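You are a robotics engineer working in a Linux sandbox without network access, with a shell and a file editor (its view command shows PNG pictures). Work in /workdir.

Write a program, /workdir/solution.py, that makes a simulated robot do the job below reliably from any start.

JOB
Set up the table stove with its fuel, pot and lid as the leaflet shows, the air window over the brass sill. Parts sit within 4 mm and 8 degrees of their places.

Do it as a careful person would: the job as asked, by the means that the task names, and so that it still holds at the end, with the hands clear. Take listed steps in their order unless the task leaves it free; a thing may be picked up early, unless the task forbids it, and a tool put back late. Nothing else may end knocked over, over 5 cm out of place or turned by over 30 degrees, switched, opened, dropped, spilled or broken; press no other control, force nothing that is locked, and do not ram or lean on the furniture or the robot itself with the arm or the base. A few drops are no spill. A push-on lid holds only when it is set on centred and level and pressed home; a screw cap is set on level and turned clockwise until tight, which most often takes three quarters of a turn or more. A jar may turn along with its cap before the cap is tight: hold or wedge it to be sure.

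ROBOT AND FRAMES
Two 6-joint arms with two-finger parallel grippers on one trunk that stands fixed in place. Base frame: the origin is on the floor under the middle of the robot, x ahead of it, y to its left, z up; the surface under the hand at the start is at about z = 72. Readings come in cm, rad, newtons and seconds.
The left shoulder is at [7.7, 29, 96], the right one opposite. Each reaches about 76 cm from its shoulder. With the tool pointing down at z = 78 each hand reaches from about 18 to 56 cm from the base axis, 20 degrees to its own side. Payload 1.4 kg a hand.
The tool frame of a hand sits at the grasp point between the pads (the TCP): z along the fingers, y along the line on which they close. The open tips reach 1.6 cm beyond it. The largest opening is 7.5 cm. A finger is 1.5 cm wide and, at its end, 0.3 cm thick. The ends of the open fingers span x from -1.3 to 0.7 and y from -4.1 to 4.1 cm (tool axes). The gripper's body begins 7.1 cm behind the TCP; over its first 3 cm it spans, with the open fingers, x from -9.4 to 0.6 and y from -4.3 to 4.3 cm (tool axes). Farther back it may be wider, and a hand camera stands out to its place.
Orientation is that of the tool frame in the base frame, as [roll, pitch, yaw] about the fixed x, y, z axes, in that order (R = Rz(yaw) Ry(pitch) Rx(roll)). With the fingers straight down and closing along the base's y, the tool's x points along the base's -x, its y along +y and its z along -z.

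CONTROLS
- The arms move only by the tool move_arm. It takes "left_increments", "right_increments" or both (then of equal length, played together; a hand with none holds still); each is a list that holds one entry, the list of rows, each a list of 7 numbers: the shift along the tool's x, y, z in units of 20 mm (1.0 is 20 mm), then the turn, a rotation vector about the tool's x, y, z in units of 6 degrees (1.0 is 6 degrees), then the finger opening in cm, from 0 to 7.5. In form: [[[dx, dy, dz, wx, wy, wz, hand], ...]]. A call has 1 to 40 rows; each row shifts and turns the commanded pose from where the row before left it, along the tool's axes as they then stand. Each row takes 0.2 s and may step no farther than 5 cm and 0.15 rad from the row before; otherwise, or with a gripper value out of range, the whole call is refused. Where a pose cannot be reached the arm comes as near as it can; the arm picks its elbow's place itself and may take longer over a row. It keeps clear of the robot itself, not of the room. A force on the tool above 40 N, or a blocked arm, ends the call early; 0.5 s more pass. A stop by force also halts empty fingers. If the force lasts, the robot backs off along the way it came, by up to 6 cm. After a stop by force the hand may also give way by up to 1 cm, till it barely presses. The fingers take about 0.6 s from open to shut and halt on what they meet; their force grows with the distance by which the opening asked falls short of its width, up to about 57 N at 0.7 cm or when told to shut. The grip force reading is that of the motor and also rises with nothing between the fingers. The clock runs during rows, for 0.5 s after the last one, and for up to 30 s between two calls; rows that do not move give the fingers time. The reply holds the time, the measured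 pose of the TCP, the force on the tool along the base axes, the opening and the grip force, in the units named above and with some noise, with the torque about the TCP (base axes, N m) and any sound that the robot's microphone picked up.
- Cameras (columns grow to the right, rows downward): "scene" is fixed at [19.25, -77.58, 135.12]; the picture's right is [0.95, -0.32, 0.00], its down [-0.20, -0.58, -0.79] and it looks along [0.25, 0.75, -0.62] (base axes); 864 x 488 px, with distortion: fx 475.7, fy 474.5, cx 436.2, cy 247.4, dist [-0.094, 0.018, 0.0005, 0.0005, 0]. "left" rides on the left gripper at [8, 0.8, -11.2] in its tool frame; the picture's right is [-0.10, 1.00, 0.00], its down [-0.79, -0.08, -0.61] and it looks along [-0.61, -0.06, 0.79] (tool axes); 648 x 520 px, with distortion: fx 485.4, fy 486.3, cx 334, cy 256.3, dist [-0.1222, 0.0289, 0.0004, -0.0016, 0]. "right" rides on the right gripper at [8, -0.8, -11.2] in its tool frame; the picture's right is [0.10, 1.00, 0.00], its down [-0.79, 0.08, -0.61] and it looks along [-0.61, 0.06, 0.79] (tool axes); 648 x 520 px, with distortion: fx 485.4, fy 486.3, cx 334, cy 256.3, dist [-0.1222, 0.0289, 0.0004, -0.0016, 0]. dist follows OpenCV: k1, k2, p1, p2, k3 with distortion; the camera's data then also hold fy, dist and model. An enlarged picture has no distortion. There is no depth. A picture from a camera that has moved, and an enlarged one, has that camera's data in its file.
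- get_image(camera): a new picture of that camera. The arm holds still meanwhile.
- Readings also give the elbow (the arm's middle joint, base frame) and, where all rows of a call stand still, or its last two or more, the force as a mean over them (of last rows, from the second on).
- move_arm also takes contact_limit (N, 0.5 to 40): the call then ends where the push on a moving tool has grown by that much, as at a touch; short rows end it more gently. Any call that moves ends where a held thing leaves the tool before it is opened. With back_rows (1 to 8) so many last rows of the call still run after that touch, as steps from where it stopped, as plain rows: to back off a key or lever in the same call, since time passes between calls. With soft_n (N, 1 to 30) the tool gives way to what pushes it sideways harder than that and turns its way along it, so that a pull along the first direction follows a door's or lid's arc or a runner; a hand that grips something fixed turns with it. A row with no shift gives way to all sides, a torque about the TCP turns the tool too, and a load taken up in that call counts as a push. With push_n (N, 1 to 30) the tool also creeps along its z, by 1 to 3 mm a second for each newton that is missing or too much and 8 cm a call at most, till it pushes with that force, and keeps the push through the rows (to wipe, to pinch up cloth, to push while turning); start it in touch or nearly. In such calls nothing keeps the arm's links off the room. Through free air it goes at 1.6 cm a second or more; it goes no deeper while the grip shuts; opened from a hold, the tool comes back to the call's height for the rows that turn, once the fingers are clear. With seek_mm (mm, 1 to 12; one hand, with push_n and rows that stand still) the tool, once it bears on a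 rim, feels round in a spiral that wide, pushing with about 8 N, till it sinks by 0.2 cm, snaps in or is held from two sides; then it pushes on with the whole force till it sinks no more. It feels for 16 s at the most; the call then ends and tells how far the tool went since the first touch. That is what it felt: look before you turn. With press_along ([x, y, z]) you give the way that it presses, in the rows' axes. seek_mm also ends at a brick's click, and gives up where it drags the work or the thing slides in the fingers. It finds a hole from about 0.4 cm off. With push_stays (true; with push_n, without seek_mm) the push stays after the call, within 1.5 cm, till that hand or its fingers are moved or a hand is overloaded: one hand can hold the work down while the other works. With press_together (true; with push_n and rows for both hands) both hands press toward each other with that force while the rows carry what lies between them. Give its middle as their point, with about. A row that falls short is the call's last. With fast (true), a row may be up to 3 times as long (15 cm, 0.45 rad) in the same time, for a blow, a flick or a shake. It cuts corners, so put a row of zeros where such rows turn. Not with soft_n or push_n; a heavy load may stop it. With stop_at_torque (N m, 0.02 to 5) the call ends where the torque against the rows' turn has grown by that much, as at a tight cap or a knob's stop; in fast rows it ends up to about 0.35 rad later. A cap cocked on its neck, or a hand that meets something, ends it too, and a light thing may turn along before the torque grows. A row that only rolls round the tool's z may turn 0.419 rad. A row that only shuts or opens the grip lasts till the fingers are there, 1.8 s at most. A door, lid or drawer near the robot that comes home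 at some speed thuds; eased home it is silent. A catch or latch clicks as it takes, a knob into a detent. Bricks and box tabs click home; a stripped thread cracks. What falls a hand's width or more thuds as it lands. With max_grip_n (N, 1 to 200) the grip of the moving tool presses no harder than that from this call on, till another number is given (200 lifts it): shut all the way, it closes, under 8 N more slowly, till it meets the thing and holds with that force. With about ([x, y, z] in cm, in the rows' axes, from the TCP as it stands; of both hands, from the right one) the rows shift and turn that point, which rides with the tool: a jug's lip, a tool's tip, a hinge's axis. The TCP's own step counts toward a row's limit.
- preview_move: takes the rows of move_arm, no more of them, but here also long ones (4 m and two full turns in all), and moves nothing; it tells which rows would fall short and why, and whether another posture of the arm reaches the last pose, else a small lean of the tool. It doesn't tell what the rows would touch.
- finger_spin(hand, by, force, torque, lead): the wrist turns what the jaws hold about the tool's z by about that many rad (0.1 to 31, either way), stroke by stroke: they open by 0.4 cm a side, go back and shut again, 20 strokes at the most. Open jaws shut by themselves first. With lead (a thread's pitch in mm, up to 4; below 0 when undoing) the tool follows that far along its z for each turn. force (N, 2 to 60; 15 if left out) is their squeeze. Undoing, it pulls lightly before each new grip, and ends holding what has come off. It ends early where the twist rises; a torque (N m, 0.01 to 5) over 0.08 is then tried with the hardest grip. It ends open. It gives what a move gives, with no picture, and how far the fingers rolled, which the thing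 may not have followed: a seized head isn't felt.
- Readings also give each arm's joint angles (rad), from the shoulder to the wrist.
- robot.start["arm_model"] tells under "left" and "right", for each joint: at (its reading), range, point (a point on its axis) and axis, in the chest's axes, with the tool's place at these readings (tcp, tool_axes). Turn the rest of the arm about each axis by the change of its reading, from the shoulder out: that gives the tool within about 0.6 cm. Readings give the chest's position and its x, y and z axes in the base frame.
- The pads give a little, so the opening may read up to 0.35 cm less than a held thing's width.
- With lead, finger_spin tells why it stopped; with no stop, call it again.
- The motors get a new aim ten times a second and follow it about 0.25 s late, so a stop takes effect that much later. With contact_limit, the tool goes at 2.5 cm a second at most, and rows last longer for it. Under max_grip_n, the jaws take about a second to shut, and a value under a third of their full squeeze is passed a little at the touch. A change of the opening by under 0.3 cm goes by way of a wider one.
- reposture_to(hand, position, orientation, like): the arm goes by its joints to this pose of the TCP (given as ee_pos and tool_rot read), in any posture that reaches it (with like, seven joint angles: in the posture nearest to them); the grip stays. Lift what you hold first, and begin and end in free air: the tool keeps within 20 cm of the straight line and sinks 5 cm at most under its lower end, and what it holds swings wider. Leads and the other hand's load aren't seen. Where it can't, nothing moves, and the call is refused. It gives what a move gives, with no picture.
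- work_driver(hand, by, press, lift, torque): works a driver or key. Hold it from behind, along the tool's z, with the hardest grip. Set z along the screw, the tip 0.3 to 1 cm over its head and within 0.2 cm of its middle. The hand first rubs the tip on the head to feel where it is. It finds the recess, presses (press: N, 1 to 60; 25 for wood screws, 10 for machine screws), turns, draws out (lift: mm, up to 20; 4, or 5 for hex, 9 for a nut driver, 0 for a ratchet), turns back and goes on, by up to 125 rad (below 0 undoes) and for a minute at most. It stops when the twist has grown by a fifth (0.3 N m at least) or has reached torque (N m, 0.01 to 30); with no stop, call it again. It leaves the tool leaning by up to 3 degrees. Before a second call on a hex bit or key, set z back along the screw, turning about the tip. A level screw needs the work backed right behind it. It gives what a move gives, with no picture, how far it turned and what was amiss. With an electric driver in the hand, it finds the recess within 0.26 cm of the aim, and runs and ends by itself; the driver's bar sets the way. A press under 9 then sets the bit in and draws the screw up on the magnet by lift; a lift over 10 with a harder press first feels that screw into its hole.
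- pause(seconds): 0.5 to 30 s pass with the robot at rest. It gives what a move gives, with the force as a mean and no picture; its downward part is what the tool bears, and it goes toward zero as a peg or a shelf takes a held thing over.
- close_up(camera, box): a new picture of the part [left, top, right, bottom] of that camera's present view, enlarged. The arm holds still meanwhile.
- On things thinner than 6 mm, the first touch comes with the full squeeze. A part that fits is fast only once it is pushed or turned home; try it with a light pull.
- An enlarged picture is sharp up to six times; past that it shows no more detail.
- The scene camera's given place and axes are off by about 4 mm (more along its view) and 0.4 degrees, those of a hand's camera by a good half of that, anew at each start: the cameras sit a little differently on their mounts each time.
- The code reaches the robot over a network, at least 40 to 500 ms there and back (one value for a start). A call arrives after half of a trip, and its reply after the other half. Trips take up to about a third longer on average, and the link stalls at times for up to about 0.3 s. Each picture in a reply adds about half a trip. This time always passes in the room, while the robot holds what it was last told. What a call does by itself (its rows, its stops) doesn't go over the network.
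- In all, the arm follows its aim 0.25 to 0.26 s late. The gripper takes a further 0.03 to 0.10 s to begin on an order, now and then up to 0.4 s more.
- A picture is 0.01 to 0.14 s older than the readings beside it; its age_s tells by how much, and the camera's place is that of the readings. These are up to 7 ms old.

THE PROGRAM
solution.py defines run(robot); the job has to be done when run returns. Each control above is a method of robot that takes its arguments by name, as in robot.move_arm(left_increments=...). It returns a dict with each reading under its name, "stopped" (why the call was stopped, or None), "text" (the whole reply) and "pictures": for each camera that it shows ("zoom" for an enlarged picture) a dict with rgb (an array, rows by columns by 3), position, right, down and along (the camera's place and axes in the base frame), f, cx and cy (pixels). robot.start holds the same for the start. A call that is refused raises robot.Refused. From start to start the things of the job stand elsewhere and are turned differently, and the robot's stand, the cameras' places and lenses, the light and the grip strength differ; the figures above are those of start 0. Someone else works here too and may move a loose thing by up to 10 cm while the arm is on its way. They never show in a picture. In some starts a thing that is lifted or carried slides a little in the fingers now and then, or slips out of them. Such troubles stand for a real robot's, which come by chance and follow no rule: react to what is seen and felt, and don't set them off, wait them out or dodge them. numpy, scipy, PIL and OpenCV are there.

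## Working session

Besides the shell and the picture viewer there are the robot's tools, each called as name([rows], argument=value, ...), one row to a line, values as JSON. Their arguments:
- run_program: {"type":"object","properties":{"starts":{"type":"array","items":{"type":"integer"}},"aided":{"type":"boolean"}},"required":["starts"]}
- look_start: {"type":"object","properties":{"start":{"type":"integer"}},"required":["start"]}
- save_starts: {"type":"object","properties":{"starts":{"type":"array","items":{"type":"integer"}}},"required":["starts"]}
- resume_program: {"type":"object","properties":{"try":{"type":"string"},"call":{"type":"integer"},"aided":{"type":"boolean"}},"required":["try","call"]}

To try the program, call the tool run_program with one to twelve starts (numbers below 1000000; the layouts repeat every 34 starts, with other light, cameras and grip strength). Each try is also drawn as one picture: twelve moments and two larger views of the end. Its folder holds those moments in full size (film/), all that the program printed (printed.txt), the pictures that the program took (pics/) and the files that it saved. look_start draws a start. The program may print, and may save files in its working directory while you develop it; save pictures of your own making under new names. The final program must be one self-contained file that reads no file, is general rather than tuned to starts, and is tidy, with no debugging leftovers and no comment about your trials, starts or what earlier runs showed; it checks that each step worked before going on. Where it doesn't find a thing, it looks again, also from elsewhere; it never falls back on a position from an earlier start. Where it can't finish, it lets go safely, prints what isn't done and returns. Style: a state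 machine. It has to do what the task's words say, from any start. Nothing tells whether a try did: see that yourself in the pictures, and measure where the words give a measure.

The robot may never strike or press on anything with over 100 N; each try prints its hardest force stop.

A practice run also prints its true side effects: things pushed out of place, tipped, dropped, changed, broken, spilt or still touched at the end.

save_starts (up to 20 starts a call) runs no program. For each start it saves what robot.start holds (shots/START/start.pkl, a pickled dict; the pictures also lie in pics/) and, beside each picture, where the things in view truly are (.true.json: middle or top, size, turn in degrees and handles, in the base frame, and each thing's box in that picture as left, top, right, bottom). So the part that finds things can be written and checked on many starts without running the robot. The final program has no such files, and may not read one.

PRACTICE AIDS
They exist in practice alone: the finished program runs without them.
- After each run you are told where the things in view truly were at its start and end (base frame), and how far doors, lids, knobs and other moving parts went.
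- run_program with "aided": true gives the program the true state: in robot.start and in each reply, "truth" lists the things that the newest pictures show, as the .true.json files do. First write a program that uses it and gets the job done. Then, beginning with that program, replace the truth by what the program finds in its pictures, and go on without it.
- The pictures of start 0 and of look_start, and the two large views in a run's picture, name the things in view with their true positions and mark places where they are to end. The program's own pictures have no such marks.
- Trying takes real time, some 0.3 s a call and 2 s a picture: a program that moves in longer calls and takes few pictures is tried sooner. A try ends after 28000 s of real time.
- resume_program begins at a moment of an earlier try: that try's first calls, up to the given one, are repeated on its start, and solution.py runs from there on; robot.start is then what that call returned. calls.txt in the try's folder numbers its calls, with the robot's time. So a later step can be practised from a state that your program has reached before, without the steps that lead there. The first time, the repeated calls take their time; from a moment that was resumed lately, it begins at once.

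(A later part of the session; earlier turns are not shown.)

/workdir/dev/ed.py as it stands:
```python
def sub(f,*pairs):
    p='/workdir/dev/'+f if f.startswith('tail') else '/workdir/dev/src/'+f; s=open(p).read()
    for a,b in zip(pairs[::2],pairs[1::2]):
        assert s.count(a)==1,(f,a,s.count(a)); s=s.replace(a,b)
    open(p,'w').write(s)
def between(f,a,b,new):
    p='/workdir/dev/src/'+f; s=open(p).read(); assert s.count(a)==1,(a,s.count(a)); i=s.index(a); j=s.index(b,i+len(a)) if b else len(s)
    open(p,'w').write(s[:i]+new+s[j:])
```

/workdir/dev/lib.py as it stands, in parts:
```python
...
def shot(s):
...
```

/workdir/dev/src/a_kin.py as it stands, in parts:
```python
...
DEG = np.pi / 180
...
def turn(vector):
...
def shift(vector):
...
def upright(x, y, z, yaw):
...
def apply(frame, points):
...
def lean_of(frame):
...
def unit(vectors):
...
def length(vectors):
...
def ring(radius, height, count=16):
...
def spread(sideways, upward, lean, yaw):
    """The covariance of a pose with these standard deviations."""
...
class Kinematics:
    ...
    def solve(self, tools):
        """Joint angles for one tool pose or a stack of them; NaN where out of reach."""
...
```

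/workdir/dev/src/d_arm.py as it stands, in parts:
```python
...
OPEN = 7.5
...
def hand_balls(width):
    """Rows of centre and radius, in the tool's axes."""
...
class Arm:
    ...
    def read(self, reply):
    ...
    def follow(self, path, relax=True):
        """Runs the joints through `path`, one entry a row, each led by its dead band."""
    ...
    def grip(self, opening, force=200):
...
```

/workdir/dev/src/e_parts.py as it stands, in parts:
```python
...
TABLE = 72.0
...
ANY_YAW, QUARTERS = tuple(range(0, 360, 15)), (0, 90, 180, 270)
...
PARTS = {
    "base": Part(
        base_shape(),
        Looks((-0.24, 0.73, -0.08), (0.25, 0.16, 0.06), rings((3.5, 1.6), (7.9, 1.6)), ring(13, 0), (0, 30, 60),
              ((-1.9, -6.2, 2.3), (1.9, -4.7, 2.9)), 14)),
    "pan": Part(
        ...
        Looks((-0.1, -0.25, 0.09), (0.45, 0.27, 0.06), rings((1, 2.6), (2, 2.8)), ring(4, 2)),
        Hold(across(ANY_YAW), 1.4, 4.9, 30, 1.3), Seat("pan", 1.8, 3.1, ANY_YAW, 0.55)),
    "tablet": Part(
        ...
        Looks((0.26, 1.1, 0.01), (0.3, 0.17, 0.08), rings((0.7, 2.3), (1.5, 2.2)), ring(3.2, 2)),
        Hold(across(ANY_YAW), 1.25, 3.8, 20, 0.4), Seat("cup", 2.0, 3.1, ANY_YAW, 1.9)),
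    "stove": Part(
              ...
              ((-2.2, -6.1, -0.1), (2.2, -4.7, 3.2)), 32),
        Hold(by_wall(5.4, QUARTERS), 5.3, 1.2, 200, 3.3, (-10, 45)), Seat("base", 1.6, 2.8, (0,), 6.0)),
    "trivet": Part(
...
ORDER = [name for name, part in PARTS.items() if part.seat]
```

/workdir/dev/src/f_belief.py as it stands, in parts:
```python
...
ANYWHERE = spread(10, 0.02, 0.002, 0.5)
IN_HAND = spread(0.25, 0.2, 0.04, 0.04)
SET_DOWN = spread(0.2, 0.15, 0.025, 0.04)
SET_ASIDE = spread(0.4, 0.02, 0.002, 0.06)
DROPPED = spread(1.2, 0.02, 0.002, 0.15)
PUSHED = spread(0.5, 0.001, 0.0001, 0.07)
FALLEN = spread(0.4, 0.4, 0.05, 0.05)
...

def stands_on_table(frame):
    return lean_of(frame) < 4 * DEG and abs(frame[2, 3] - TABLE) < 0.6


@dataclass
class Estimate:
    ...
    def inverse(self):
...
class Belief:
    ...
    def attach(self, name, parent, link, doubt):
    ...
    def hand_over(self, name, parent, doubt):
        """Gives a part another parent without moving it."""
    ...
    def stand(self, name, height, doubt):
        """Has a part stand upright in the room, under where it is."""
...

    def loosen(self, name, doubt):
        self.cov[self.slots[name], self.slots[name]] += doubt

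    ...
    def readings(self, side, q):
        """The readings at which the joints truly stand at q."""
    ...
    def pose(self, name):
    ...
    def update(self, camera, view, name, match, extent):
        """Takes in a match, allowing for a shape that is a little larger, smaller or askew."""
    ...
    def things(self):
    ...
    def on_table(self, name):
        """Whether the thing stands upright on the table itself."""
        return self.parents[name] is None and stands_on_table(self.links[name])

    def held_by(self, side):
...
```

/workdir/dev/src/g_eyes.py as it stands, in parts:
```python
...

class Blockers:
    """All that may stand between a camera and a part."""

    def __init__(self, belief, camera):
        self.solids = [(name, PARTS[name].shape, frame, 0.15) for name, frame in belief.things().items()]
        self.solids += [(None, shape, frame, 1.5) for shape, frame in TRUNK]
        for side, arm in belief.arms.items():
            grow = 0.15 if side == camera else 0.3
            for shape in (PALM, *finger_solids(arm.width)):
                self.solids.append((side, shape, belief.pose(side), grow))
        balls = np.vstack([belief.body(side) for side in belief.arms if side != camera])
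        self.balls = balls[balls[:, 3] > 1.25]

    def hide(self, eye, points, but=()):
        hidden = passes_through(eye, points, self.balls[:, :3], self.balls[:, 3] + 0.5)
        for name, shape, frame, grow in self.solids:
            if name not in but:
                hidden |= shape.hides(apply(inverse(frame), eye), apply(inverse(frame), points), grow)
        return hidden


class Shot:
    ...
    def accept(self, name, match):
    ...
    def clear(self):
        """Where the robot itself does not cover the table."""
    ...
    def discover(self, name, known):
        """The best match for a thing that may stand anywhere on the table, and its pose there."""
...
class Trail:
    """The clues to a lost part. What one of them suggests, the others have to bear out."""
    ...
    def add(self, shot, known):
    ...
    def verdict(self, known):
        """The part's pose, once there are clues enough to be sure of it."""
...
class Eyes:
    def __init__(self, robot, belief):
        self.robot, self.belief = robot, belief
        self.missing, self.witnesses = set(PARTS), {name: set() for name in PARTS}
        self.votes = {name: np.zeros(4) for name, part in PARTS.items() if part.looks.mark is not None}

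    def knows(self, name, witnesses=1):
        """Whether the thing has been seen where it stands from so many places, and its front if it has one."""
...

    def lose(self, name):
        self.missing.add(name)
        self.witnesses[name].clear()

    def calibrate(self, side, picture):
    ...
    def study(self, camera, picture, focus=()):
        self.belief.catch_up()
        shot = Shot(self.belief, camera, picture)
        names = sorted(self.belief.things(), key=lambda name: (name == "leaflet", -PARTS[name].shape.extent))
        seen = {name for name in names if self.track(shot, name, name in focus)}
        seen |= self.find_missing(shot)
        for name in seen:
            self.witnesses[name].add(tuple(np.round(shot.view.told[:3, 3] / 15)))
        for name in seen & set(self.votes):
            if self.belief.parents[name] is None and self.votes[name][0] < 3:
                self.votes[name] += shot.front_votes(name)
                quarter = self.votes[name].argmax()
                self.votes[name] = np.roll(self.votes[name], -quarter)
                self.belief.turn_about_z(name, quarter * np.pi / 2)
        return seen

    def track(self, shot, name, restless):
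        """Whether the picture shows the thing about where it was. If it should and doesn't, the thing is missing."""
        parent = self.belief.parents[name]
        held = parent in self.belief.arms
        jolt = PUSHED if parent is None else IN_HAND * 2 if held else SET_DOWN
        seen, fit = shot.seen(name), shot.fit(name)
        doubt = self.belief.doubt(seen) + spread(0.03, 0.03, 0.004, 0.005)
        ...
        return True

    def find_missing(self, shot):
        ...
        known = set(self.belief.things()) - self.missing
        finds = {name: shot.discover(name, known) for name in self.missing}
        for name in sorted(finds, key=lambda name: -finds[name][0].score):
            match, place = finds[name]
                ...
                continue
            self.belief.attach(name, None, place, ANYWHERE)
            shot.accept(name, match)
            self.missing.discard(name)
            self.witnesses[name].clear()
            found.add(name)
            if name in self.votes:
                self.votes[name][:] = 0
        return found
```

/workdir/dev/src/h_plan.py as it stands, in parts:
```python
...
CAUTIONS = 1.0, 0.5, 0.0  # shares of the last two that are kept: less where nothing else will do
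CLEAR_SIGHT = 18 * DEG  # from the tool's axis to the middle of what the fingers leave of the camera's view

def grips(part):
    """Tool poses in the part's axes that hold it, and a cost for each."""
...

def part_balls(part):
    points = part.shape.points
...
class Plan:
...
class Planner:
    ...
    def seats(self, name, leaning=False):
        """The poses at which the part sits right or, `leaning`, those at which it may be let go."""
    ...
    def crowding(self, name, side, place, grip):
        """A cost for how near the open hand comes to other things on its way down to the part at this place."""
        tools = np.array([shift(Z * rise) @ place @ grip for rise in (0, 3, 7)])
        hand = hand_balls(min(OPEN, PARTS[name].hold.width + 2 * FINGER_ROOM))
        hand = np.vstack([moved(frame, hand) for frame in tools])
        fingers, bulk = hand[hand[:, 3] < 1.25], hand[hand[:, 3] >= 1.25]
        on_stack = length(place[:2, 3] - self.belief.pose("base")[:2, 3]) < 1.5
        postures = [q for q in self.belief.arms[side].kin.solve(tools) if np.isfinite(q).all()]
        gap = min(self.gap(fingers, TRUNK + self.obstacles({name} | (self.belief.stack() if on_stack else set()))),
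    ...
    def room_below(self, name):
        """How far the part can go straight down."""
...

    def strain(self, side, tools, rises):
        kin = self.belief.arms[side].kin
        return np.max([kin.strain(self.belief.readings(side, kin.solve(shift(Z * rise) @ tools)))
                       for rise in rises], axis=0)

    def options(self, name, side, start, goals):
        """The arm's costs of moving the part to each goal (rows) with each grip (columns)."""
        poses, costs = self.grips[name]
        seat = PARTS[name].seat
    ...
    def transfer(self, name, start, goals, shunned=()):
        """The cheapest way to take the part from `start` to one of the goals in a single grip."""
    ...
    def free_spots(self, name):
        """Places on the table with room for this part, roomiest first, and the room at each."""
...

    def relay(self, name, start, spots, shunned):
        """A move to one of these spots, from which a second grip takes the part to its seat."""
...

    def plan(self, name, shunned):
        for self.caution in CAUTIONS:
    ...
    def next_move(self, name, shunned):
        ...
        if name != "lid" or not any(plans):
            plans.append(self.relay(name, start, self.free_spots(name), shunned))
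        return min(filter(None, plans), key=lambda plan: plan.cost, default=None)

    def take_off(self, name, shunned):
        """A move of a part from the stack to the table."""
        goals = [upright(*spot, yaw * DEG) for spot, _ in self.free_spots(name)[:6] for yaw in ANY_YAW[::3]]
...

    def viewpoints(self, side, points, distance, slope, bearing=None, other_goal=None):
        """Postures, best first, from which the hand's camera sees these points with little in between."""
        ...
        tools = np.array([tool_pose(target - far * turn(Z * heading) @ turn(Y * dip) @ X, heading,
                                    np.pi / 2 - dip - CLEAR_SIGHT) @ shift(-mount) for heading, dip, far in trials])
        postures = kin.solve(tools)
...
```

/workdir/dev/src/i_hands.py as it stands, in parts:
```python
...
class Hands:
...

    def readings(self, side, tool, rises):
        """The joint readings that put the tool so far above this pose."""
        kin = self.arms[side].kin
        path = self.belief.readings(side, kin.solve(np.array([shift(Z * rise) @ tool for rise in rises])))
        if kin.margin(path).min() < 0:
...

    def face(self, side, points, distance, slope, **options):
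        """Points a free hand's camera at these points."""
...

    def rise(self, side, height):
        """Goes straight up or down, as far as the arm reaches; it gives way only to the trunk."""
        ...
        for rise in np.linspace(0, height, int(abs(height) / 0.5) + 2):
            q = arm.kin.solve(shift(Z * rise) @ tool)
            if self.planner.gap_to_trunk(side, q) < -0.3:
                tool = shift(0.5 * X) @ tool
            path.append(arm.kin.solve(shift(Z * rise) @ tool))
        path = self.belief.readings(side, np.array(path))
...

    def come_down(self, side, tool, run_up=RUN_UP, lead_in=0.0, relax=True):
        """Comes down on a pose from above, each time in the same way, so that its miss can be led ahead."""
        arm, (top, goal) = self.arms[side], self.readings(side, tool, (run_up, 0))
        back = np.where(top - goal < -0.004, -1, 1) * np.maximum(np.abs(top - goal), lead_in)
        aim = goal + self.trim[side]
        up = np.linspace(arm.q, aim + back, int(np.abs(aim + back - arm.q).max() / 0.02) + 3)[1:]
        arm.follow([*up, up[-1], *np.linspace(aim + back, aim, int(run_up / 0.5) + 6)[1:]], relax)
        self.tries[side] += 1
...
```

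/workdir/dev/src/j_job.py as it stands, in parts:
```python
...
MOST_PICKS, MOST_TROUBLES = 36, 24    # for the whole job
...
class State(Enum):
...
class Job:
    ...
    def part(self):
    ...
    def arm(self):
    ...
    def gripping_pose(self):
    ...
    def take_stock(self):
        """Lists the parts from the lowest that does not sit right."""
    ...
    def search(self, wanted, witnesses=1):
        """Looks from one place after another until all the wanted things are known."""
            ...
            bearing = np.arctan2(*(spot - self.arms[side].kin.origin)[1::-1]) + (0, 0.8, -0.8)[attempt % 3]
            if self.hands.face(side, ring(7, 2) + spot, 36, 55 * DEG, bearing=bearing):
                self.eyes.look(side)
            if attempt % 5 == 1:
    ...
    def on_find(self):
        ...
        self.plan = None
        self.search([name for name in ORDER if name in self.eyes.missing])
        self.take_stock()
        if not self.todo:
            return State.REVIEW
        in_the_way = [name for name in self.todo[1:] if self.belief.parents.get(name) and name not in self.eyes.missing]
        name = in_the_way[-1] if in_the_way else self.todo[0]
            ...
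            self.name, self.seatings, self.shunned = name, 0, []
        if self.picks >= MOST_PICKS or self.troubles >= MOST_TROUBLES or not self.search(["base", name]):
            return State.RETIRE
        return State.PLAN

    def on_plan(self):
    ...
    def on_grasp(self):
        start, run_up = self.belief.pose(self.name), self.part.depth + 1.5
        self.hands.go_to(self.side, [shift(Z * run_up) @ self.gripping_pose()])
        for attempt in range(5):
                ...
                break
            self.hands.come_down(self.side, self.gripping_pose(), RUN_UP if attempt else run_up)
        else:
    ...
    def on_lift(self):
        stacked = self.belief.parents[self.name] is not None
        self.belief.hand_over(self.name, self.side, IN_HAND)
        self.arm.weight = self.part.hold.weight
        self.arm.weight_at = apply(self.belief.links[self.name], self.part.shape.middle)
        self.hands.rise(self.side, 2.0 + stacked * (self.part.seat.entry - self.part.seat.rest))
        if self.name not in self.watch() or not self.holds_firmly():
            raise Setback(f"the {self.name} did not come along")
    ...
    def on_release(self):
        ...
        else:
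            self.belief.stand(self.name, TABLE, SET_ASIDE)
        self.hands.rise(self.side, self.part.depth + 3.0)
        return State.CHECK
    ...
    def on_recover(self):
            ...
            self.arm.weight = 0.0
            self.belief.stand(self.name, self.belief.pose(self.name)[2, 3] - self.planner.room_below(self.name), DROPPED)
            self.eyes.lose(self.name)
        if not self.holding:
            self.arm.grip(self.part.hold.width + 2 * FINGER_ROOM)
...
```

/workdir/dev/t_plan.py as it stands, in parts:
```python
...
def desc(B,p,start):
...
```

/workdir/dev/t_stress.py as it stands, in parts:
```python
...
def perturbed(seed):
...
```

```bash
cd /workdir; export OMP_NUM_THREADS=1 OPENBLAS_NUM_THREADS=1
cat > /tmp/e1.py <<'E'
exec(open('/workdir/dev/ed.py').read())
sub('g_eyes.py','''self.missing, self.witnesses = set(PARTS), {name: set() for name in PARTS}
''','''self.missing, self.witnesses, self.trails = set(PARTS), {name: set() for name in PARTS}, {}
''','''    def lose(self, name):
        self.missing.add(name)
        self.witnesses[name].clear()
''','''    def trace(self, names):
        """From now on, these parts are sought in any pose and in several pictures together."""
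        self.missing.update(names)
        self.trails = {name: Trail(self.belief, name) for name in names}
''','''        seen = {name for name in names if self.track(shot, name, name in focus)}
        seen |= self.find_missing(shot)
        for name in seen:
            self.witnesses[name].add(tuple(np.round(shot.view.told[:3, 3] / 15)))
''','''        names = [name for name in names if self.belief.parents[name] or name not in self.trails]
        seen = {name for name in names if self.track(shot, name, name in focus)}
        seen |= self.find_missing(shot)
        self.follow_trails(shot)
        for name in seen:
            self.witnesses[name].add(standpoint(shot.view))
''','''        jolt = PUSHED if parent is None else IN_HAND * 2 if held else SET_DOWN
''','''        jolt = IN_HAND * 2 if held else SET_DOWN if parent else PUSHED if self.belief.on_table(name) else FALLEN
''','''        finds = {name: shot.discover(name, known) for name in self.missing}
''','''        finds = {name: shot.discover(name, known) for name in self.missing - set(self.trails)}
''','''            self.belief.attach(name, None, place, ANYWHERE)
            shot.accept(name, match)
            self.missing.discard(name)
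            self.witnesses[name].clear()
            found.add(name)
            if name in self.votes:
                self.votes[name][:] = 0
        return found
''','''            self.note_find(name, place, ANYWHERE, [])
            shot.accept(name, match)
            found.add(name)
        return found

    def follow_trails(self, shot):
        known = set(self.belief.things()) - self.missing
        for name in self.missing & set(self.trails):
            trail = self.trails[name]
            trail.add(shot, known)
            frame = trail.verdict(known)
            if frame is not None:
                self.note_find(name, frame, FALLEN, [clue.view for clue in trail.clues])
                if self.belief.on_table(name):
                    self.belief.stand(name, TABLE, SET_ASIDE)
        self.trails = {name: trail for name, trail in self.trails.items() if name in self.missing}

    def note_find(self, name, frame, doubt, views):
        self.belief.attach(name, None, frame, doubt)
        self.missing.discard(name)
        self.witnesses[name] = {standpoint(view) for view in views}
        if name in self.votes:
            self.votes[name][:] = 0
''','''class Blockers:''','''def standpoint(view):
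    return tuple(np.round(view.told[:3, 3] / 15))


class Blockers:''')
sub('f_belief.py','''def stands_on_table(frame):
    return lean_of(frame) < 4 * DEG and abs(frame[2, 3] - TABLE) < 0.6


''','','''        return self.parents[name] is None and stands_on_table(self.links[name])
''','''        link = self.links[name]
        return self.parents[name] is None and lean_of(link) < 4 * DEG and abs(link[2, 3] - TABLE) < 0.6
''','DROPPED = spread(1.2, 0.02, 0.002, 0.15)\n','')
sub('e_parts.py','1.4, 4.9, 30, 1.3)','1.4, 4.9, 30, 1.3, (-45, 90))','1.25, 3.8, 20, 0.4)','1.25, 3.8, 20, 0.4, (-45, 90))','200, 3.3, (-10, 45))','200, 3.3, (-10, 55))')
sub('h_plan.py','''        tools = np.array([shift(Z * rise) @ place @ grip for rise in (0, 3, 7)])
''','''        tools = np.array([shift(Z * rise) @ place @ shift(Z * back) @ grip for back, rise in ((0, 0), (3, 0), (3, 4))])
''','''        on_stack = length(place[:2, 3] - self.belief.pose("base")[:2, 3]) < 1.5
''','''        on_stack = length(place[:2, 3] - self.belief.pose("base")[:2, 3]) < 1.5 and lean_of(place) < 8 * DEG
''','''bearing=None, other_goal=None):''','''bearing=None, other_goal=None, sight=CLEAR_SIGHT):''','np.pi / 2 - dip - CLEAR_SIGHT)','np.pi / 2 - dip - sight)')
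sub('i_hands.py','''    def readings(self, side, tool, rises):
        """The joint readings that put the tool so far above this pose."""''','''    def readings(self, side, tool, rises, up=Z):
        """The joint readings that put the tool so far above this pose."""''','np.array([shift(Z * rise) @ tool for rise in rises])','np.array([shift(up * rise) @ tool for rise in rises])',
'def rise(self, side, height):','def rise(self, side, height, up=Z):','q = arm.kin.solve(shift(Z * rise) @ tool)','q = arm.kin.solve(shift(up * rise) @ tool)','path.append(arm.kin.solve(shift(Z * rise) @ tool))','path.append(arm.kin.solve(shift(up * rise) @ tool))',
'lead_in=0.0, relax=True):','lead_in=0.0, relax=True, up=Z):','(run_up, 0))','(run_up, 0), up)',
'''        up = np.linspace(arm.q, aim + back, int(np.abs(aim + back - arm.q).max() / 0.02) + 3)[1:]
        arm.follow([*up, up[-1], ''','''        out = np.linspace(arm.q, aim + back, int(np.abs(aim + back - arm.q).max() / 0.02) + 3)[1:]
        arm.follow([*out, out[-1], ''')
sub('j_job.py','''            if self.hands.face(side, ring(7, 2) + spot, 36, 55 * DEG, bearing=bearing):
''','''            if self.hands.face(side, ring(7, 2) + spot, 38, 55 * DEG, bearing=bearing, sight=24 * DEG):
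                self.hands.open(side)
''','''        self.search([name for name in ORDER if name in self.eyes.missing])
        self.take_stock()
''','''        self.eyes.trace([name for name in ORDER if not self.eyes.knows(name, witnesses=2)])
        self.search(ORDER)
        self.eyes.trace([])
        self.take_stock()
''','''[name for name in self.todo[1:] if self.belief.parents.get(name) and name not in self.eyes.missing]''','''[name for name in self.todo[1:] if name not in self.eyes.missing and not self.belief.on_table(name)]''',
'''self.troubles >= MOST_TROUBLES or not self.search(["base", name]):
            return State.RETIRE
        return State.PLAN
''','''self.troubles >= MOST_TROUBLES or not self.eyes.knows(name):
            return State.RETIRE
        return State.PLAN if self.search(["base"]) else State.RETIRE
''','''[shift(Z * run_up) @ self.gripping_pose()])''','''[shift(start[:3, 2] * run_up) @ self.gripping_pose()])''','RUN_UP if attempt else run_up)','RUN_UP if attempt else run_up, up=start[:3, 2])',
'''        stacked = self.belief.parents[self.name] is not None
''','''        stacked, up = not self.belief.on_table(self.name), unit(Z + self.belief.pose(self.name)[:3, 2])
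''','(self.part.seat.entry - self.part.seat.rest))\n','(self.part.seat.entry - self.part.seat.rest), up)\n',
'''self.planner.room_below(self.name), DROPPED)
            self.eyes.lose(self.name)
''','''self.planner.room_below(self.name), FALLEN)
            self.eyes.trace([self.name])
''')
sub('i_hands.py','''    def face(self''','''    def open(self, side):
        if self.arms[side].opening < OPEN:
            self.arms[side].grip(OPEN)

    def face(self''')
E
python /tmp/e1.py; cat dev/t_stress.py
```

```text
"""t_stress.py seed0 seed1: plans whole jobs on perturbed layouts"""
exec(open('/workdir/dev/t_dbg.py').read())
def perturbed(seed):
    rng=np.random.default_rng(seed); s=seed%20; B,P=setup(s); note=''
    for k in B.arms:
        B.errors[k,'fixed'][:]=rng.normal(size=6)*JOINT_ERROR*.8
        B.arms[k].q=B.arms[k].kin.solve(PARKED[k])
    if seed>=20:
        d=np.r_[rng.uniform(-3,3),rng.uniform(-4,4),0]; far=max(B.pose(n)[0,3] for n in ('base','pot','stove')); near=min(B.pose(n)[0,3] for n in ORDER)
        d[0]=np.clip(d[0],21-near,59.5-far)
        for n in B.things(): B.links[n]=shift(d)@B.links[n]
        for n in('stove','trivet','lid'): B.links[n]=B.links[n]@upright(0,0,0,rng.uniform(-3.2,3.2) if n!='stove' else rng.integers(4)*np.pi/2+rng.uniform(-.2,.2))
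    P.note_table()
    return B,P,rng
def nudge_thing(B,P,rng,n):
    old=B.links[n]
    for _ in range(30):
        a,r=rng.uniform(0,6.3),rng.uniform(3,10); T=shift([r*np.cos(a),r*np.sin(a),0])@old
        if 21<T[0,3]<59 and abs(T[1,3])<48 and P.gap(moved(T,part_balls(PARTS[n])),P.obstacles({n}))>1.0: B.links[n]=T; return True
if __name__=='__main__':
  for seed in range(int(sys.argv[1]),int(sys.argv[2])):
    B,P,rng=perturbed(seed); t0=time.time(); out=[]; mv=rng.choice(ORDER)
    for n in ORDER:
        m='*' if n==mv and seed>=20 and nudge_thing(B,P,rng,n) else ''
        T=B.pose(n); p=P.plan(n,()); o=n[:2]+m+' '+(desc(B,p,T) if p else 'NONE(%.0f,%.0f,%.0f)'%(*T[:2,3],yaw_of(T)/DEG))
        if p and not p.final:
            p2=P.transfer(n,p.goal,P.seats(n,True)); o+='>'+desc(B,p2,p.goal); last=p2
        else: last=p
        if last and lean_of(last.goal)>.01: o+=' L%.0f'%(lean_of(last.goal)/DEG)
        out.append(o)
        sup=PARTS[n].seat.support; B.attach(n,sup,inverse(B.pose(sup))@P.seats(n)[0],SET_DOWN)
    print(seed,'%.0fs'%(time.time()-t0),B.pose('base')[:2,3].round(),'|'.join(out),flush=True)
```

```bash
cd /workdir; export OMP_NUM_THREADS=1 OPENBLAS_NUM_THREADS=1
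cat > dev/t_fplan.py <<'E'
__name__='x'
exec(open('/workdir/dev/t_stress.py').read())
def fallen(seed,name=None):
    B,P,rng=perturbed(seed%20); rng=np.random.default_rng(seed); n=name or ORDER[seed%7]
    for m in ORDER[:ORDER.index(n)]:
        sup=PARTS[m].seat.support; B.attach(m,sup,inverse(B.pose(sup))@P.seats(m)[0],SET_DOWN)
    sh=PARTS[n].shape; base=B.pose('base')[:3,3]; b0=np.arctan2(*(B.pose(n)[:3,3]-base)[1::-1])
    for _ in range(200):
        b=b0+rng.normal()*.6; out=np.array([np.cos(b),np.sin(b),0]); side=n in('cup','tablet') and rng.random()<.65 or n=='stove' and rng.random()<.25
        if side: lean=rng.choice([64,90]) if n=='cup' else 90; a=rng.uniform(0,6.3); r=rng.uniform(4,16)+sh.radius
        else: lean=rng.uniform(8,55 if n in('pot','lid','trivet') else 30); r=rng.uniform(1,9+sh.radius*.8); a=b+np.pi/2+rng.normal()*.3
        T=pose(turn(np.array([np.cos(a),np.sin(a),0])*lean*DEG)@turn(Z*rng.uniform(0,6.3)),base+out*r+Z*35)@shift(-sh.middle)
        B.attach(n,None,T,FALLEN); fall=P.room_below(n); T=shift(-Z*(fall-.15))@T; B.links[n]=T
        h=apply(T,sh.points)[:,2].min()-TABLE
        if side and h<(1.9 if n!='stove' else .4) or not side and (h<1.9 or r<4): return B,P,n,lean,r,h
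if sys.argv[1:]:
  for seed in range(int(sys.argv[1]),int(sys.argv[2])):
    c=fallen(seed,*sys.argv[3:])
    if not c: continue
    B,P,n,lean,r,h=c; t0=time.time(); p=P.plan(n,()); T=B.pose(n)
    print(seed,n,'lean %.0f r %.0f h %.1f head %.0f'%(lean,r,h,np.arctan2(T[1,2],T[0,2])/DEG),'%.0fs'%(time.time()-t0),(desc(B,p,T)+(' final' if p.final else ' relay L%.0f'%(lean_of(p.goal)/DEG))+' caution %.1f'%P.caution) if p else 'NONE',flush=True)
E
timeout 560 python dev/t_fplan.py 0 49 > /tmp/a.txt 2>&1 & timeout 560 python dev/t_fplan.py 49 98 > /tmp/b.txt 2>&1; wait; cat /tmp/a.txt /tmp/b.txt | sort -k2,2 -s
```

```text
1 cup lean 90 r 10 h 1.5 head -179 6s l t55 c7.7 relay L0 caution 1.0
8 cup lean 64 r 9 h 1.6 head 83 6s l t-3 c4.7 final caution 1.0
15 cup lean 64 r 15 h 0.1 head -37 24s NONE
22 cup lean 90 r 12 h 0.1 head 146 67s NONE
29 cup lean 64 r 8 h 1.8 head 6 14s r t-4 c5.7 final caution 1.0
36 cup lean 64 r 15 h 0.1 head 56 17s NONE
43 cup lean 90 r 13 h 0.1 head -147 22s l t-30 c7.0 final caution 1.0
50 cup lean 20 r 11 h 1.5 head 173 0s r t35 c0.5 final caution 1.0
57 cup lean 90 r 11 h 1.1 head 33 16s NONE
64 cup lean 9 r 11 h 1.4 head 104 0s r t32 c1.4 final caution 1.0
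71 cup lean 90 r 9 h 1.7 head 139 5s r t-50 c3.1 final caution 1.0
78 cup lean 19 r 9 h 1.4 head 111 0s l t18 c0.4 final caution 1.0
85 cup lean 90 r 17 h 0.1 head 83 9s l t45 c6.2 final caution 1.0
92 cup lean 90 r 15 h 0.0 head 76 6s l t45 c4.7 final caution 1.0
6 lid lean 40 r 3 h 15.5 head -80 0s r t-7 c1.9 final caution 1.0
13 lid lean 37 r 1 h 15.3 head -134 0s r t26 c4.5 final caution 1.0
20 lid lean 30 r 3 h 14.2 head -127 0s l t57 c1.9 final caution 1.0
27 lid lean 23 r 3 h 15.0 head -103 0s l t65 c3.2 final caution 1.0
34 lid lean 49 r 13 h 0.4 head -129 1s r t48 c3.6 final caution 1.0
41 lid lean 44 r 3 h 15.2 head -156 0s l t77 c2.8 final caution 1.0
48 lid lean 50 r 3 h 15.8 head -153 0s l t71 c2.3 final caution 1.0
55 lid lean 49 r 4 h 15.7 head -70 0s r t7 c1.0 final caution 1.0
62 lid lean 9 r 4 h 14.9 head -165 0s r t38 c1.3 final caution 1.0
69 lid lean 41 r 14 h 0.1 head -91 0s r t35 c0.7 final caution 1.0
76 lid lean 34 r 14 h 0.1 head -150 0s l t59 c3.0 final caution 1.0
83 lid lean 19 r 4 h 14.7 head -73 0s r t33 c0.8 final caution 1.0
90 lid lean 47 r 2 h 15.0 head -137 0s r t77 c4.7 relay L0 caution 1.0
97 lid lean 10 r 2 h 15.4 head -135 0s r t64 c2.6 final caution 1.0
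0 pan lean 14 r 1 h 3.2 head 160 0s r t40 c0.8 final caution 1.0
7 pan lean 28 r 10 h 0.7 head 122 0s r t10 c1.7 final caution 1.0
14 pan lean 16 r 9 h 1.7 head 93 0s r t11 c0.8 final caution 1.0
21 pan lean 21 r 9 h 0.9 head 169 0s r t46 c1.7 final caution 1.0
28 pan lean 27 r 10 h 0.1 head 70 0s l t17 c2.1 final caution 1.0
35 pan lean 12 r 12 h 0.6 head 177 1s r t28 c1.6 final caution 1.0
42 pan lean 18 r 11 h 0.4 head -153 0s r t29 c1.0 final caution 1.0
49 pan lean 25 r 12 h 0.1 head 134 0s r t22 c0.8 final caution 1.0
56 pan lean 8 r 12 h 0.8 head 122 0s r t31 c1.2 final caution 1.0
63 pan lean 30 r 3 h 2.4 head 166 0s r t44 c0.5 final caution 1.0
70 pan lean 13 r 1 h 1.7 head 110 0s r t24 c1.3 final caution 1.0
77 pan lean 20 r 4 h 2.4 head 142 0s l t45 c0.6 final caution 1.0
84 pan lean 16 r 6 h 1.8 head 161 0s r t21 c1.5 final caution 1.0
91 pan lean 28 r 10 h 0.1 head 127 1s r t-8 c1.3 final caution 1.0
5 pot lean 27 r 2 h 10.3 head -62 0s r t11 c0.5 final caution 1.0
12 pot lean 52 r 4 h 10.0 head -66 0s r t-21 c0.5 final caution 1.0
19 pot lean 30 r 14 h 0.1 head -116 0s r t20 c0.5 final caution 1.0
26 pot lean 19 r 2 h 10.8 head -133 0s r t38 c0.3 final caution 1.0
33 pot lean 35 r 13 h 0.1 head -75 0s r t-1 c0.5 final caution 1.0
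40 pot lean 38 r 2 h 10.7 head -90 0s r t47 c0.5 final caution 1.0
47 pot lean 53 r 1 h 10.0 head -55 0s r t47 c1.3 final caution 1.0
54 pot lean 32 r 2 h 9.9 head -74 0s r t34 c0.4 final caution 1.0
61 pot lean 9 r 1 h 10.8 head -68 0s r t25 c0.5 final caution 1.0
68 pot lean 43 r 14 h 0.1 head -54 0s r t11 c1.1 final caution 1.0
75 pot lean 52 r 14 h 0.1 head -51 0s r t-20 c0.5 final caution 1.0
82 pot lean 48 r 4 h 10.0 head -46 0s r t-1 c1.2 final caution 1.0
89 pot lean 27 r 2 h 10.3 head -129 0s r t52 c0.3 final caution 1.0
96 pot lean 17 r 3 h 10.2 head -49 0s r t22 c0.7 final caution 1.0
3 stove lean 90 r 19 h 0.1 head -161 8s NONE
10 stove lean 25 r 13 h 0.1 head 45 1s l t42 c3.4 relay L0 caution 1.0
17 stove lean 90 r 17 h 0.1 head 111 1s l t80 c4.7 relay L0 caution 1.0
24 stove lean 26 r 12 h 0.1 head 114 0s r t15 c0.9 final caution 1.0
31 stove lean 90 r 18 h 0.2 head 153 0s r t-65 c1.9 final caution 1.0
38 stove lean 90 r 20 h 0.1 head 170 5s NONE
45 stove lean 25 r 13 h 0.1 head 86 0s l t18 c0.3 final caution 1.0
52 stove lean 19 r 1 h 2.6 head 69 1s l t11 c2.1 relay L0 caution 1.0
59 stove lean 10 r 15 h 0.1 head 96 0s r t44 c1.3 final caution 1.0
66 stove lean 10 r 10 h 1.0 head 120 0s l t19 c0.4 final caution 1.0
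73 stove lean 24 r 3 h 2.4 head 47 0s r t16 c0.8 final caution 1.0
80 stove lean 90 r 20 h 0.1 head -77 3s r t-35 c4.5 final caution 1.0
87 stove lean 90 r 21 h 0.1 head -131 0s l t-45 c2.0 final caution 1.0
94 stove lean 24 r 2 h 2.3 head 123 1s l t36 c2.4 relay L0 caution 1.0
2 tablet lean 90 r 9 h 1.7 head -70 59s NONE
9 tablet lean 28 r 1 h 6.6 head 93 0s r t18 c0.9 final caution 1.0
16 tablet lean 90 r 10 h 1.1 head -56 29s NONE
23 tablet lean 90 r 14 h 0.1 head -11 14s NONE
30 tablet lean 90 r 13 h 0.1 head -57 13s r t-25 c5.7 final caution 1.0
37 tablet lean 90 r 14 h 0.1 head -43 38s NONE
44 tablet lean 90 r 18 h 0.1 head 56 24s NONE
51 tablet lean 90 r 9 h 1.7 head 2 25s NONE
58 tablet lean 13 r 3 h 5.9 head 78 0s l t16 c0.4 final caution 1.0
65 tablet lean 90 r 18 h -0.0 head -176 50s NONE
72 tablet lean 90 r 9 h 1.7 head -71 57s NONE
79 tablet lean 26 r 4 h 4.8 head 96 0s r t18 c0.7 final caution 1.0
86 tablet lean 11 r 5 h 1.8 head 101 1s l t30 c1.6 final caution 1.0
93 tablet lean 90 r 11 h 1.5 head 76 0s r t-30 c2.4 final caution 1.0
4 trivet lean 32 r 14 h -0.2 head -174 0s r t32 c0.6 final caution 1.0
11 trivet lean 11 r 3 h 9.7 head 179 0s r t31 c1.2 final caution 1.0
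18 trivet lean 43 r 13 h 0.0 head 163 0s r t7 c1.7 final caution 1.0
25 trivet lean 8 r 4 h 9.5 head 163 0s l t32 c2.0 final caution 1.0
32 trivet lean 27 r 3 h 8.9 head -167 0s r t40 c1.0 final caution 1.0
39 trivet lean 33 r 3 h 8.8 head 174 0s r t53 c0.9 final caution 1.0
46 trivet lean 11 r 2 h 9.5 head 177 0s l t31 c1.5 final caution 1.0
53 trivet lean 47 r 10 h 1.6 head -156 0s r t37 c1.6 final caution 1.0
60 trivet lean 9 r 2 h 9.8 head 144 0s r t43 c1.9 final caution 1.0
67 trivet lean 9 r 12 h 0.6 head 163 0s r t35 c2.0 final caution 1.0
74 trivet lean 8 r 11 h 1.1 head 176 0s r t27 c2.5 final caution 1.0
81 trivet lean 18 r 13 h -0.2 head -153 0s r t48 c1.5 final caution 1.0
88 trivet lean 50 r 1 h 9.6 head -149 0s r t79 c1.3 final caution 1.0
95 trivet lean 51 r 4 h 9.2 head 167 0s r t-8 c0.8 final caution 1.0
```

```bash
cd /workdir; export OMP_NUM_THREADS=1 OPENBLAS_NUM_THREADS=1
cat > /tmp/e1.py <<'E'
exec(open('/workdir/dev/ed.py').read())
between('h_plan.py','    def strain(self','    def options(','''    def strain(self, side, tools, rises):
        """The arm's cost of holding the tool at each of these poses and so far above; infinite where the table is in the way."""
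        kin, hand = self.belief.arms[side].kin, hand_balls(0)
        lowest = (tools[..., 2, :3] @ hand[:, :3].T - hand[:, 3]).min(axis=-1) + tools[..., 2, 3]
        costs = [kin.strain(self.belief.readings(side, kin.solve(shift(Z * rise) @ tools))) for rise in rises]
        return np.where(lowest > TABLE - 0.1, np.max(costs, axis=0), np.inf)

''')
between('h_plan.py','    def relay(self','    def plan(self','''    def relay(self, name, start, spots, shunned, lean=0.0):
        """A move to one of these spots, from which a second grip takes the part to its seat.

        It is set down at this `lean`. If that leaves it on its side, the second grip only has to stand it up.
        """
        seats, sides, stops = self.seats(name, leaning=True), list(self.belief.arms), []
        for spot, room in spots:
            turned = restings(name, spot, start, lean)
            ends = seats if lean <= RIGHTING_LEAN else restings(name, spot, start, RIGHTING_LEAN)[::2]
            for goals in [turned] if PARTS[name].seat.yaws == ANY_YAW and lean <= RIGHTING_LEAN else turned[:, None]:
                cost = sum(min(self.options(name, side, *leg).min() for side in sides)
                           for leg in ((start, goals), (goals[0], ends)))
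                stops.append((cost + 3 * np.exp(-room / 1.5), goals, ends, spot[2] > TABLE))
        plans = []
        for cost, goals, ends, seated in sorted(stops, key=lambda stop: stop[0])[:30]:
            plan = np.isfinite(cost) and len(plans) < 4 and self.transfer(name, start, goals, shunned)
            onward = plan and self.transfer(name, plan.goal, ends)
            if onward:
                plans.append(Plan(plan.side, plan.grip, plan.goal, plan.cost + onward.cost + 1, seated, False))
        return min(plans, key=lambda plan: plan.cost, default=None)

''')
sub('h_plan.py','''            plans.append(self.relay(name, start, self.free_spots(name), shunned))
''','''            plans.append(self.relay(name, start, self.free_spots(name), shunned))
        for lean in (RIGHTING_LEAN, lean_of(start)):
            if lean_of(start) > 2 * RIGHTING_LEAN and not any(plans):
                plans.append(self.relay(name, start, self.free_spots(name)[:8], shunned, lean))
''','''def part_balls(part):''','''def restings(name, spot, frame, lean):
    """Poses of the part on this spot at every turn, leaning the way it does at `frame`, but by this angle."""
    shape, rot = PARTS[name].shape, turn(unit(np.cross(frame[2, :3], Z)) * lean)
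    rest = pose(rot, -np.r_[rot[:2, 2] * shape.height / 2, (shape.points @ rot[2]).min()])
    return np.array([upright(*spot, yaw * DEG) @ rest for yaw in ANY_YAW])


def part_balls(part):''','''CLEAR_SIGHT =''','''RIGHTING_LEAN = 22 * DEG  # let go at this lean, a part falls back on its foot
CLEAR_SIGHT =''')
sub('f_belief.py','''    def loosen(self''','''    def settle(self, name):
        """Has a part that is all but upright on the table stand exactly so."""
        if self.on_table(name):
            self.stand(name, TABLE, SET_ASIDE)

    def loosen(self''')
sub('g_eyes.py','''                if self.belief.on_table(name):
                    self.belief.stand(name, TABLE, SET_ASIDE)
''','''                self.belief.settle(name)
''')
sub('j_job.py','''            self.belief.stand(self.name, TABLE, SET_ASIDE)
''','''            self.belief.hand_over(self.name, None, FALLEN)
            self.belief.settle(self.name)
''')
E
python /tmp/e1.py
timeout 560 python dev/t_fplan.py 0 24 tablet > /tmp/a.txt 2>&1 & timeout 560 python dev/t_fplan.py 24 48 cup > /tmp/b.txt 2>&1; wait; cat /tmp/a.txt /tmp/b.txt | sort -k2,2 -s
```

```text
24 cup lean 90 r 13 h 0.1 head 93 3s l t50 c6.0 relay L0 caution 1.0
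25 cup lean 64 r 6 h 1.8 head 43 4s l t-4 c6.6 final caution 1.0
26 cup lean 64 r 16 h 0.1 head 167 104s NONE
27 cup lean 18 r 7 h 1.8 head 83 0s r t34 c2.1 final caution 1.0
28 cup lean 25 r 1 h 2.3 head 91 0s l t57 c1.9 final caution 1.0
29 cup lean 64 r 8 h 1.8 head 6 2s r t-4 c5.7 final caution 1.0
30 cup lean 64 r 16 h 0.1 head 124 0s r t-34 c2.2 final caution 1.0
31 cup lean 90 r 15 h 0.1 head 81 13s r t-0 c123.4 relay L90 caution 1.0
32 cup lean 64 r 15 h 0.1 head 27 5s l t-9 c3.6 final caution 1.0
33 cup lean 90 r 14 h 1.3 head 2 10s r t0 c119.4 relay L90 caution 1.0
34 cup lean 19 r 11 h 0.8 head 113 0s r t21 c0.7 final caution 1.0
35 cup lean 26 r 10 h 1.7 head 30 0s l t22 c2.2 final caution 1.0
36 cup lean 64 r 15 h 0.1 head 56 40s NONE
37 cup lean 64 r 14 h 1.0 head 93 0s l t-0 c2.1 final caution 1.0
38 cup lean 64 r 18 h 0.1 head 139 95s NONE
39 cup lean 90 r 13 h 0.1 head 21 25s NONE
40 cup lean 29 r 2 h 2.2 head 56 0s l t22 c2.6 final caution 1.0
41 cup lean 11 r 9 h 1.5 head 55 0s r t39 c2.5 final caution 1.0
42 cup lean 64 r 8 h 1.8 head 162 0s r t-43 c2.8 final caution 1.0
43 cup lean 90 r 13 h 0.1 head -147 7s l t-30 c7.0 final caution 1.0
44 cup lean 90 r 8 h 1.5 head -100 3s r t50 c5.7 final caution 1.0
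45 cup lean 90 r 15 h 0.1 head 57 41s NONE
46 cup lean 64 r 16 h 0.1 head 174 10s r t-4 c4.8 final caution 1.0
47 cup lean 18 r 2 h 4.0 head 30 0s r t32 c1.4 final caution 1.0
0 tablet lean 90 r 6 h 1.7 head -75 37s NONE
1 tablet lean 11 r 10 h 1.2 head 119 0s r t31 c1.4 final caution 1.0
2 tablet lean 90 r 9 h 1.7 head -70 18s r t-10 c123.0 relay L90 caution 1.0
3 tablet lean 90 r 13 h 1.3 head -161 53s NONE
4 tablet lean 12 r 9 h 1.6 head 79 0s r t34 c2.1 final caution 1.0
5 tablet lean 19 r 4 h 5.2 head 109 0s l t25 c0.5 final caution 1.0
6 tablet lean 90 r 10 h 1.9 head 43 12s l t0 c119.5 relay L90 caution 1.0
7 tablet lean 25 r 3 h 5.3 head 123 0s r t31 c0.7 final caution 1.0
8 tablet lean 15 r 9 h 1.7 head 1 0s l t40 c2.6 final caution 1.0
9 tablet lean 28 r 1 h 6.6 head 93 0s r t18 c0.9 final caution 1.0
10 tablet lean 27 r 5 h 1.8 head 105 0s r t14 c1.9 final caution 1.0
11 tablet lean 90 r 17 h 0.0 head -43 5s r t-25 c5.7 final caution 1.0
12 tablet lean 12 r 3 h 6.2 head 149 0s r t24 c0.2 final caution 1.0
13 tablet lean 26 r 3 h 4.0 head -167 0s r t40 c0.7 final caution 1.0
14 tablet lean 90 r 16 h 0.1 head 164 6s r t-25 c7.1 final caution 1.0
15 tablet lean 90 r 15 h 0.0 head -98 6s l t-25 c5.0 final caution 1.0
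16 tablet lean 90 r 10 h 1.1 head -56 33s NONE
17 tablet lean 90 r 17 h 0.0 head 73 14s l t0 c120.9 relay L90 caution 1.0
18 tablet lean 14 r 2 h 5.9 head 131 0s l t31 c0.5 final caution 1.0
19 tablet lean 14 r 2 h 5.1 head 102 0s r t23 c0.9 final caution 1.0
20 tablet lean 90 r 14 h 0.0 head -42 10s r t-10 c120.3 relay L90 caution 1.0
21 tablet lean 90 r 17 h 0.1 head -49 24s NONE
22 tablet lean 90 r 14 h 0.1 head -58 43s NONE
23 tablet lean 90 r 14 h 0.1 head -11 27s NONE
```

```bash
cd /workdir; export OMP_NUM_THREADS=1 OPENBLAS_NUM_THREADS=1
cat > /tmp/d.py <<'E'
import sys; A=sys.argv[1:]; sys.argv=sys.argv[:1]
exec(open('/workdir/dev/t_fplan.py').read())
for seed,name in zip(A[::2],A[1::2]):
    B,P,n,lean,r,h=fallen(int(seed),name); T=B.pose(n); G,C=P.grips[n]; print(seed,n,T[:3,3],'base',B.pose('base')[:2,3],'spots',[(s[:2].round(),round(r,1)) for s,r in P.free_spots(n)[:8]])
    for side in B.arms:
        st=P.strain(side,T@G,(0,6)); ok=np.flatnonzero(np.isfinite(st)); cr=np.array([P.crowding(n,side,T,G[i]) for i in ok]); good=ok[np.isfinite(cr)]
        print('  ',side,'ik',len(ok),'uncrowded',len(good),sorted({(round(np.arctan2(-G[i][2,0],-G[i][2,2])/DEG)) for i in good}))
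        for sp,room in P.free_spots(n)[:3]:
            R=restings(n,sp,T,lean_of(T)); E=restings(n,sp,T,RIGHTING_LEAN)[::2]
            a=np.isfinite(P.options(n,side,T,R)[:,good]).any(1); b=np.array([any(np.isfinite(P.options(n,s,g,E)).any() for s in B.arms) for g in R])
            c=[int(P.transfer(n,g,E) is not None) for g in R[a&b][:4]]
            print('      ',sp[:2],'first',''.join(str(int(x)) for x in a),'second',''.join(str(int(x)) for x in b),c)
E
timeout 500 python /tmp/d.py 23 tablet 21 tablet 3 tablet 0 tablet 26 cup 39 cup
```

```text
23 tablet [50.04  5.43 73.96] base [42. -6.] spots [(array([22.,  9.]), np.float64(10.7)), (array([22., 21.]), np.float64(9.4)), (array([22., 15.]), np.float64(8.8)), (array([55., 18.]), np.float64(7.8)), (array([54., 12.]), np.float64(7.3)), (array([25.,  4.]), np.float64(6.5)), (array([28.,  9.]), np.float64(6.2)), (array([26., 24.]), np.float64(5.3))]
   left ik 0 uncrowded 0 []
       [22.  9.] first 000000000000000000000000 second 111111111111111111111111 []
       [22. 21.] first 000000000000000000000000 second 111111111111111111111111 []
       [22. 15.] first 000000000000000000000000 second 111111111111111111111111 []
   right ik 7 uncrowded 0 []
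       [22.  9.] first 000000000000000000000000 second 111111111111111111111111 []
       [22. 21.] first 000000000000000000000000 second 111111111111111111111111 []
       [22. 15.] first 000000000000000000000000 second 111111111111111111111111 []
21 tablet [61.03 11.91 74.05] base [54.3 -4.7] spots [(array([36., 28.]), np.float64(12.9)), (array([34., 22.]), np.float64(12.5)), (array([34., 16.]), np.float64(10.1)), (array([55., 33.]), np.float64(8.9)), (array([42., 30.]), np.float64(8.4)), (array([49., 33.]), np.float64(7.7)), (array([60., 30.]), np.float64(7.4)), (array([38., 20.]), np.float64(7.3))]
   left ik 0 uncrowded 0 []
       [35.5 28.5] first 000000000000000000000000 second 111111111111111111111111 []
       [34.  22.5] first 000000000000000000000000 second 111111111111111111111111 []
       [34.  16.5] first 000000000000000000000000 second 111111111111111111111111 []
   right ik 4 uncrowded 0 []
       [35.5 28.5] first 000000000000000000000000 second 111111111111111111111111 []
       [34.  22.5] first 000000000000000000000000 second 111111111111111111111111 []
       [34.  16.5] first 000000000000000000000000 second 111111111111111111111111 []
3 tablet [30.62 -8.68 75.15] base [42. -6.] spots [(array([22.,  9.]), np.float64(10.7)), (array([22., 21.]), np.float64(9.4)), (array([22., 15.]), np.float64(8.8)), (array([55., 18.]), np.float64(7.8)), (array([54., 12.]), np.float64(7.3)), (array([25.,  4.]), np.float64(6.5)), (array([28.,  9.]), np.float64(6.2)), (array([26., 24.]), np.float64(5.3))]
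   left ik 69 uncrowded 0 []
       [22.  9.] first 000000000000000000000000 second 111111111111111111111111 []
       [22. 21.] first 000000000000000000000000 second 111111111111111111111111 []
       [22. 15.] first 000000000000000000000000 second 111111111111111111111111 []
   right ik 18 uncrowded 0 []
       [22.  9.] first 000000000000000000000000 second 111111111111111111111111 []
       [22. 21.] first 000000000000000000000000 second 111111111111111111111111 []
       [22. 15.] first 000000000000000000000000 second 111111111111111111111111 []
0 tablet [51.63  3.62 75.55] base [54.2 -3.2] spots [(array([36., 16.]), np.float64(13.4)), (array([32., 10.]), np.float64(11.1)), (array([38., 21.]), np.float64(9.6)), (array([40., 14.]), np.float64(8.7)), (array([42., 26.]), np.float64(7.5)), (array([36.,  6.]), np.float64(6.3)), (array([46., 28.]), np.float64(6.1)), (array([43., 18.]), np.float64(5.8))]
   left ik 12 uncrowded 0 []
       [35.5 16.5] first 000000000000000000000000 second 111111111111111111111111 []
       [32.5 10.5] first 000000000000000000000000 second 111111111111111111111111 []
       [38.5 21. ] first 000000000000000000000000 second 111111111111111111111111 []
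   right ik 63 uncrowded 0 []
       [35.5 16.5] first 000000000000000000000000 second 111111111111111111111111 []
       [32.5 10.5] first 000000000000000000000000 second 111111111111111111111111 []
       [38.5 21. ] first 000000000000000000000000 second 111111111111111111111111 []
26 cup [54.19 14.78 73.56] base [43.7  1.7] spots [(array([24., 24.]), np.float64(12.8)), (array([28., 27.]), np.float64(8.4)), (array([26., 20.]), np.float64(8.2)), (array([31., 22.]), np.float64(5.4)), (array([26., 12.]), np.float64(5.1)), (array([31., 16.]), np.float64(4.7)), (array([32., 30.]), np.float64(4.5)), (array([58., 22.]), np.float64(4.0))]
   left ik 143 uncrowded 0 []
       [23.5 24. ] first 000000000000000000000000 second 111111111111111111111111 []
       [28. 27.] first 000000000000000000000000 second 111111111111111111111111 []
       [26.5 19.5] first 000000000000000000000000 second 111111111111111111111111 []
   right ik 95 uncrowded 0 []
       [23.5 24. ] first 000000000000000000000000 second 111111111111111111111111 []
       [28. 27.] first 000000000000000000000000 second 111111111111111111111111 []
       [26.5 19.5] first 000000000000000000000000 second 111111111111111111111111 []
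39 cup [44.39 -0.89 74.51] base [ 52.8 -11.8] spots [(array([34.,  8.]), np.float64(11.5)), (array([34., 14.]), np.float64(9.0)), (array([36.,  2.]), np.float64(7.1)), (array([38., 10.]), np.float64(6.6)), (array([40.,  4.]), np.float64(6.3)), (array([37., 18.]), np.float64(4.6)), (array([43., 14.]), np.float64(3.1)), (array([38., -3.]), np.float64(2.6))]
   left ik 21 uncrowded 0 []
       [34.   7.5] first 000000000000000000000000 second 111111111111111111111111 []
       [34.  13.5] first 000000000000000000000000 second 111111111111111111111111 []
       [35.5  1.5] first 000000000000000000000000 second 111111111111111111111111 []
   right ik 3 uncrowded 0 []
       [34.   7.5] first 000000000000000000000000 second 111111111111111111111111 []
       [34.  13.5] first 000000000000000000000000 second 111111111111111111111111 []
       [35.5  1.5] first 000000000000000000000000 second 111111111111111111111111 []
```

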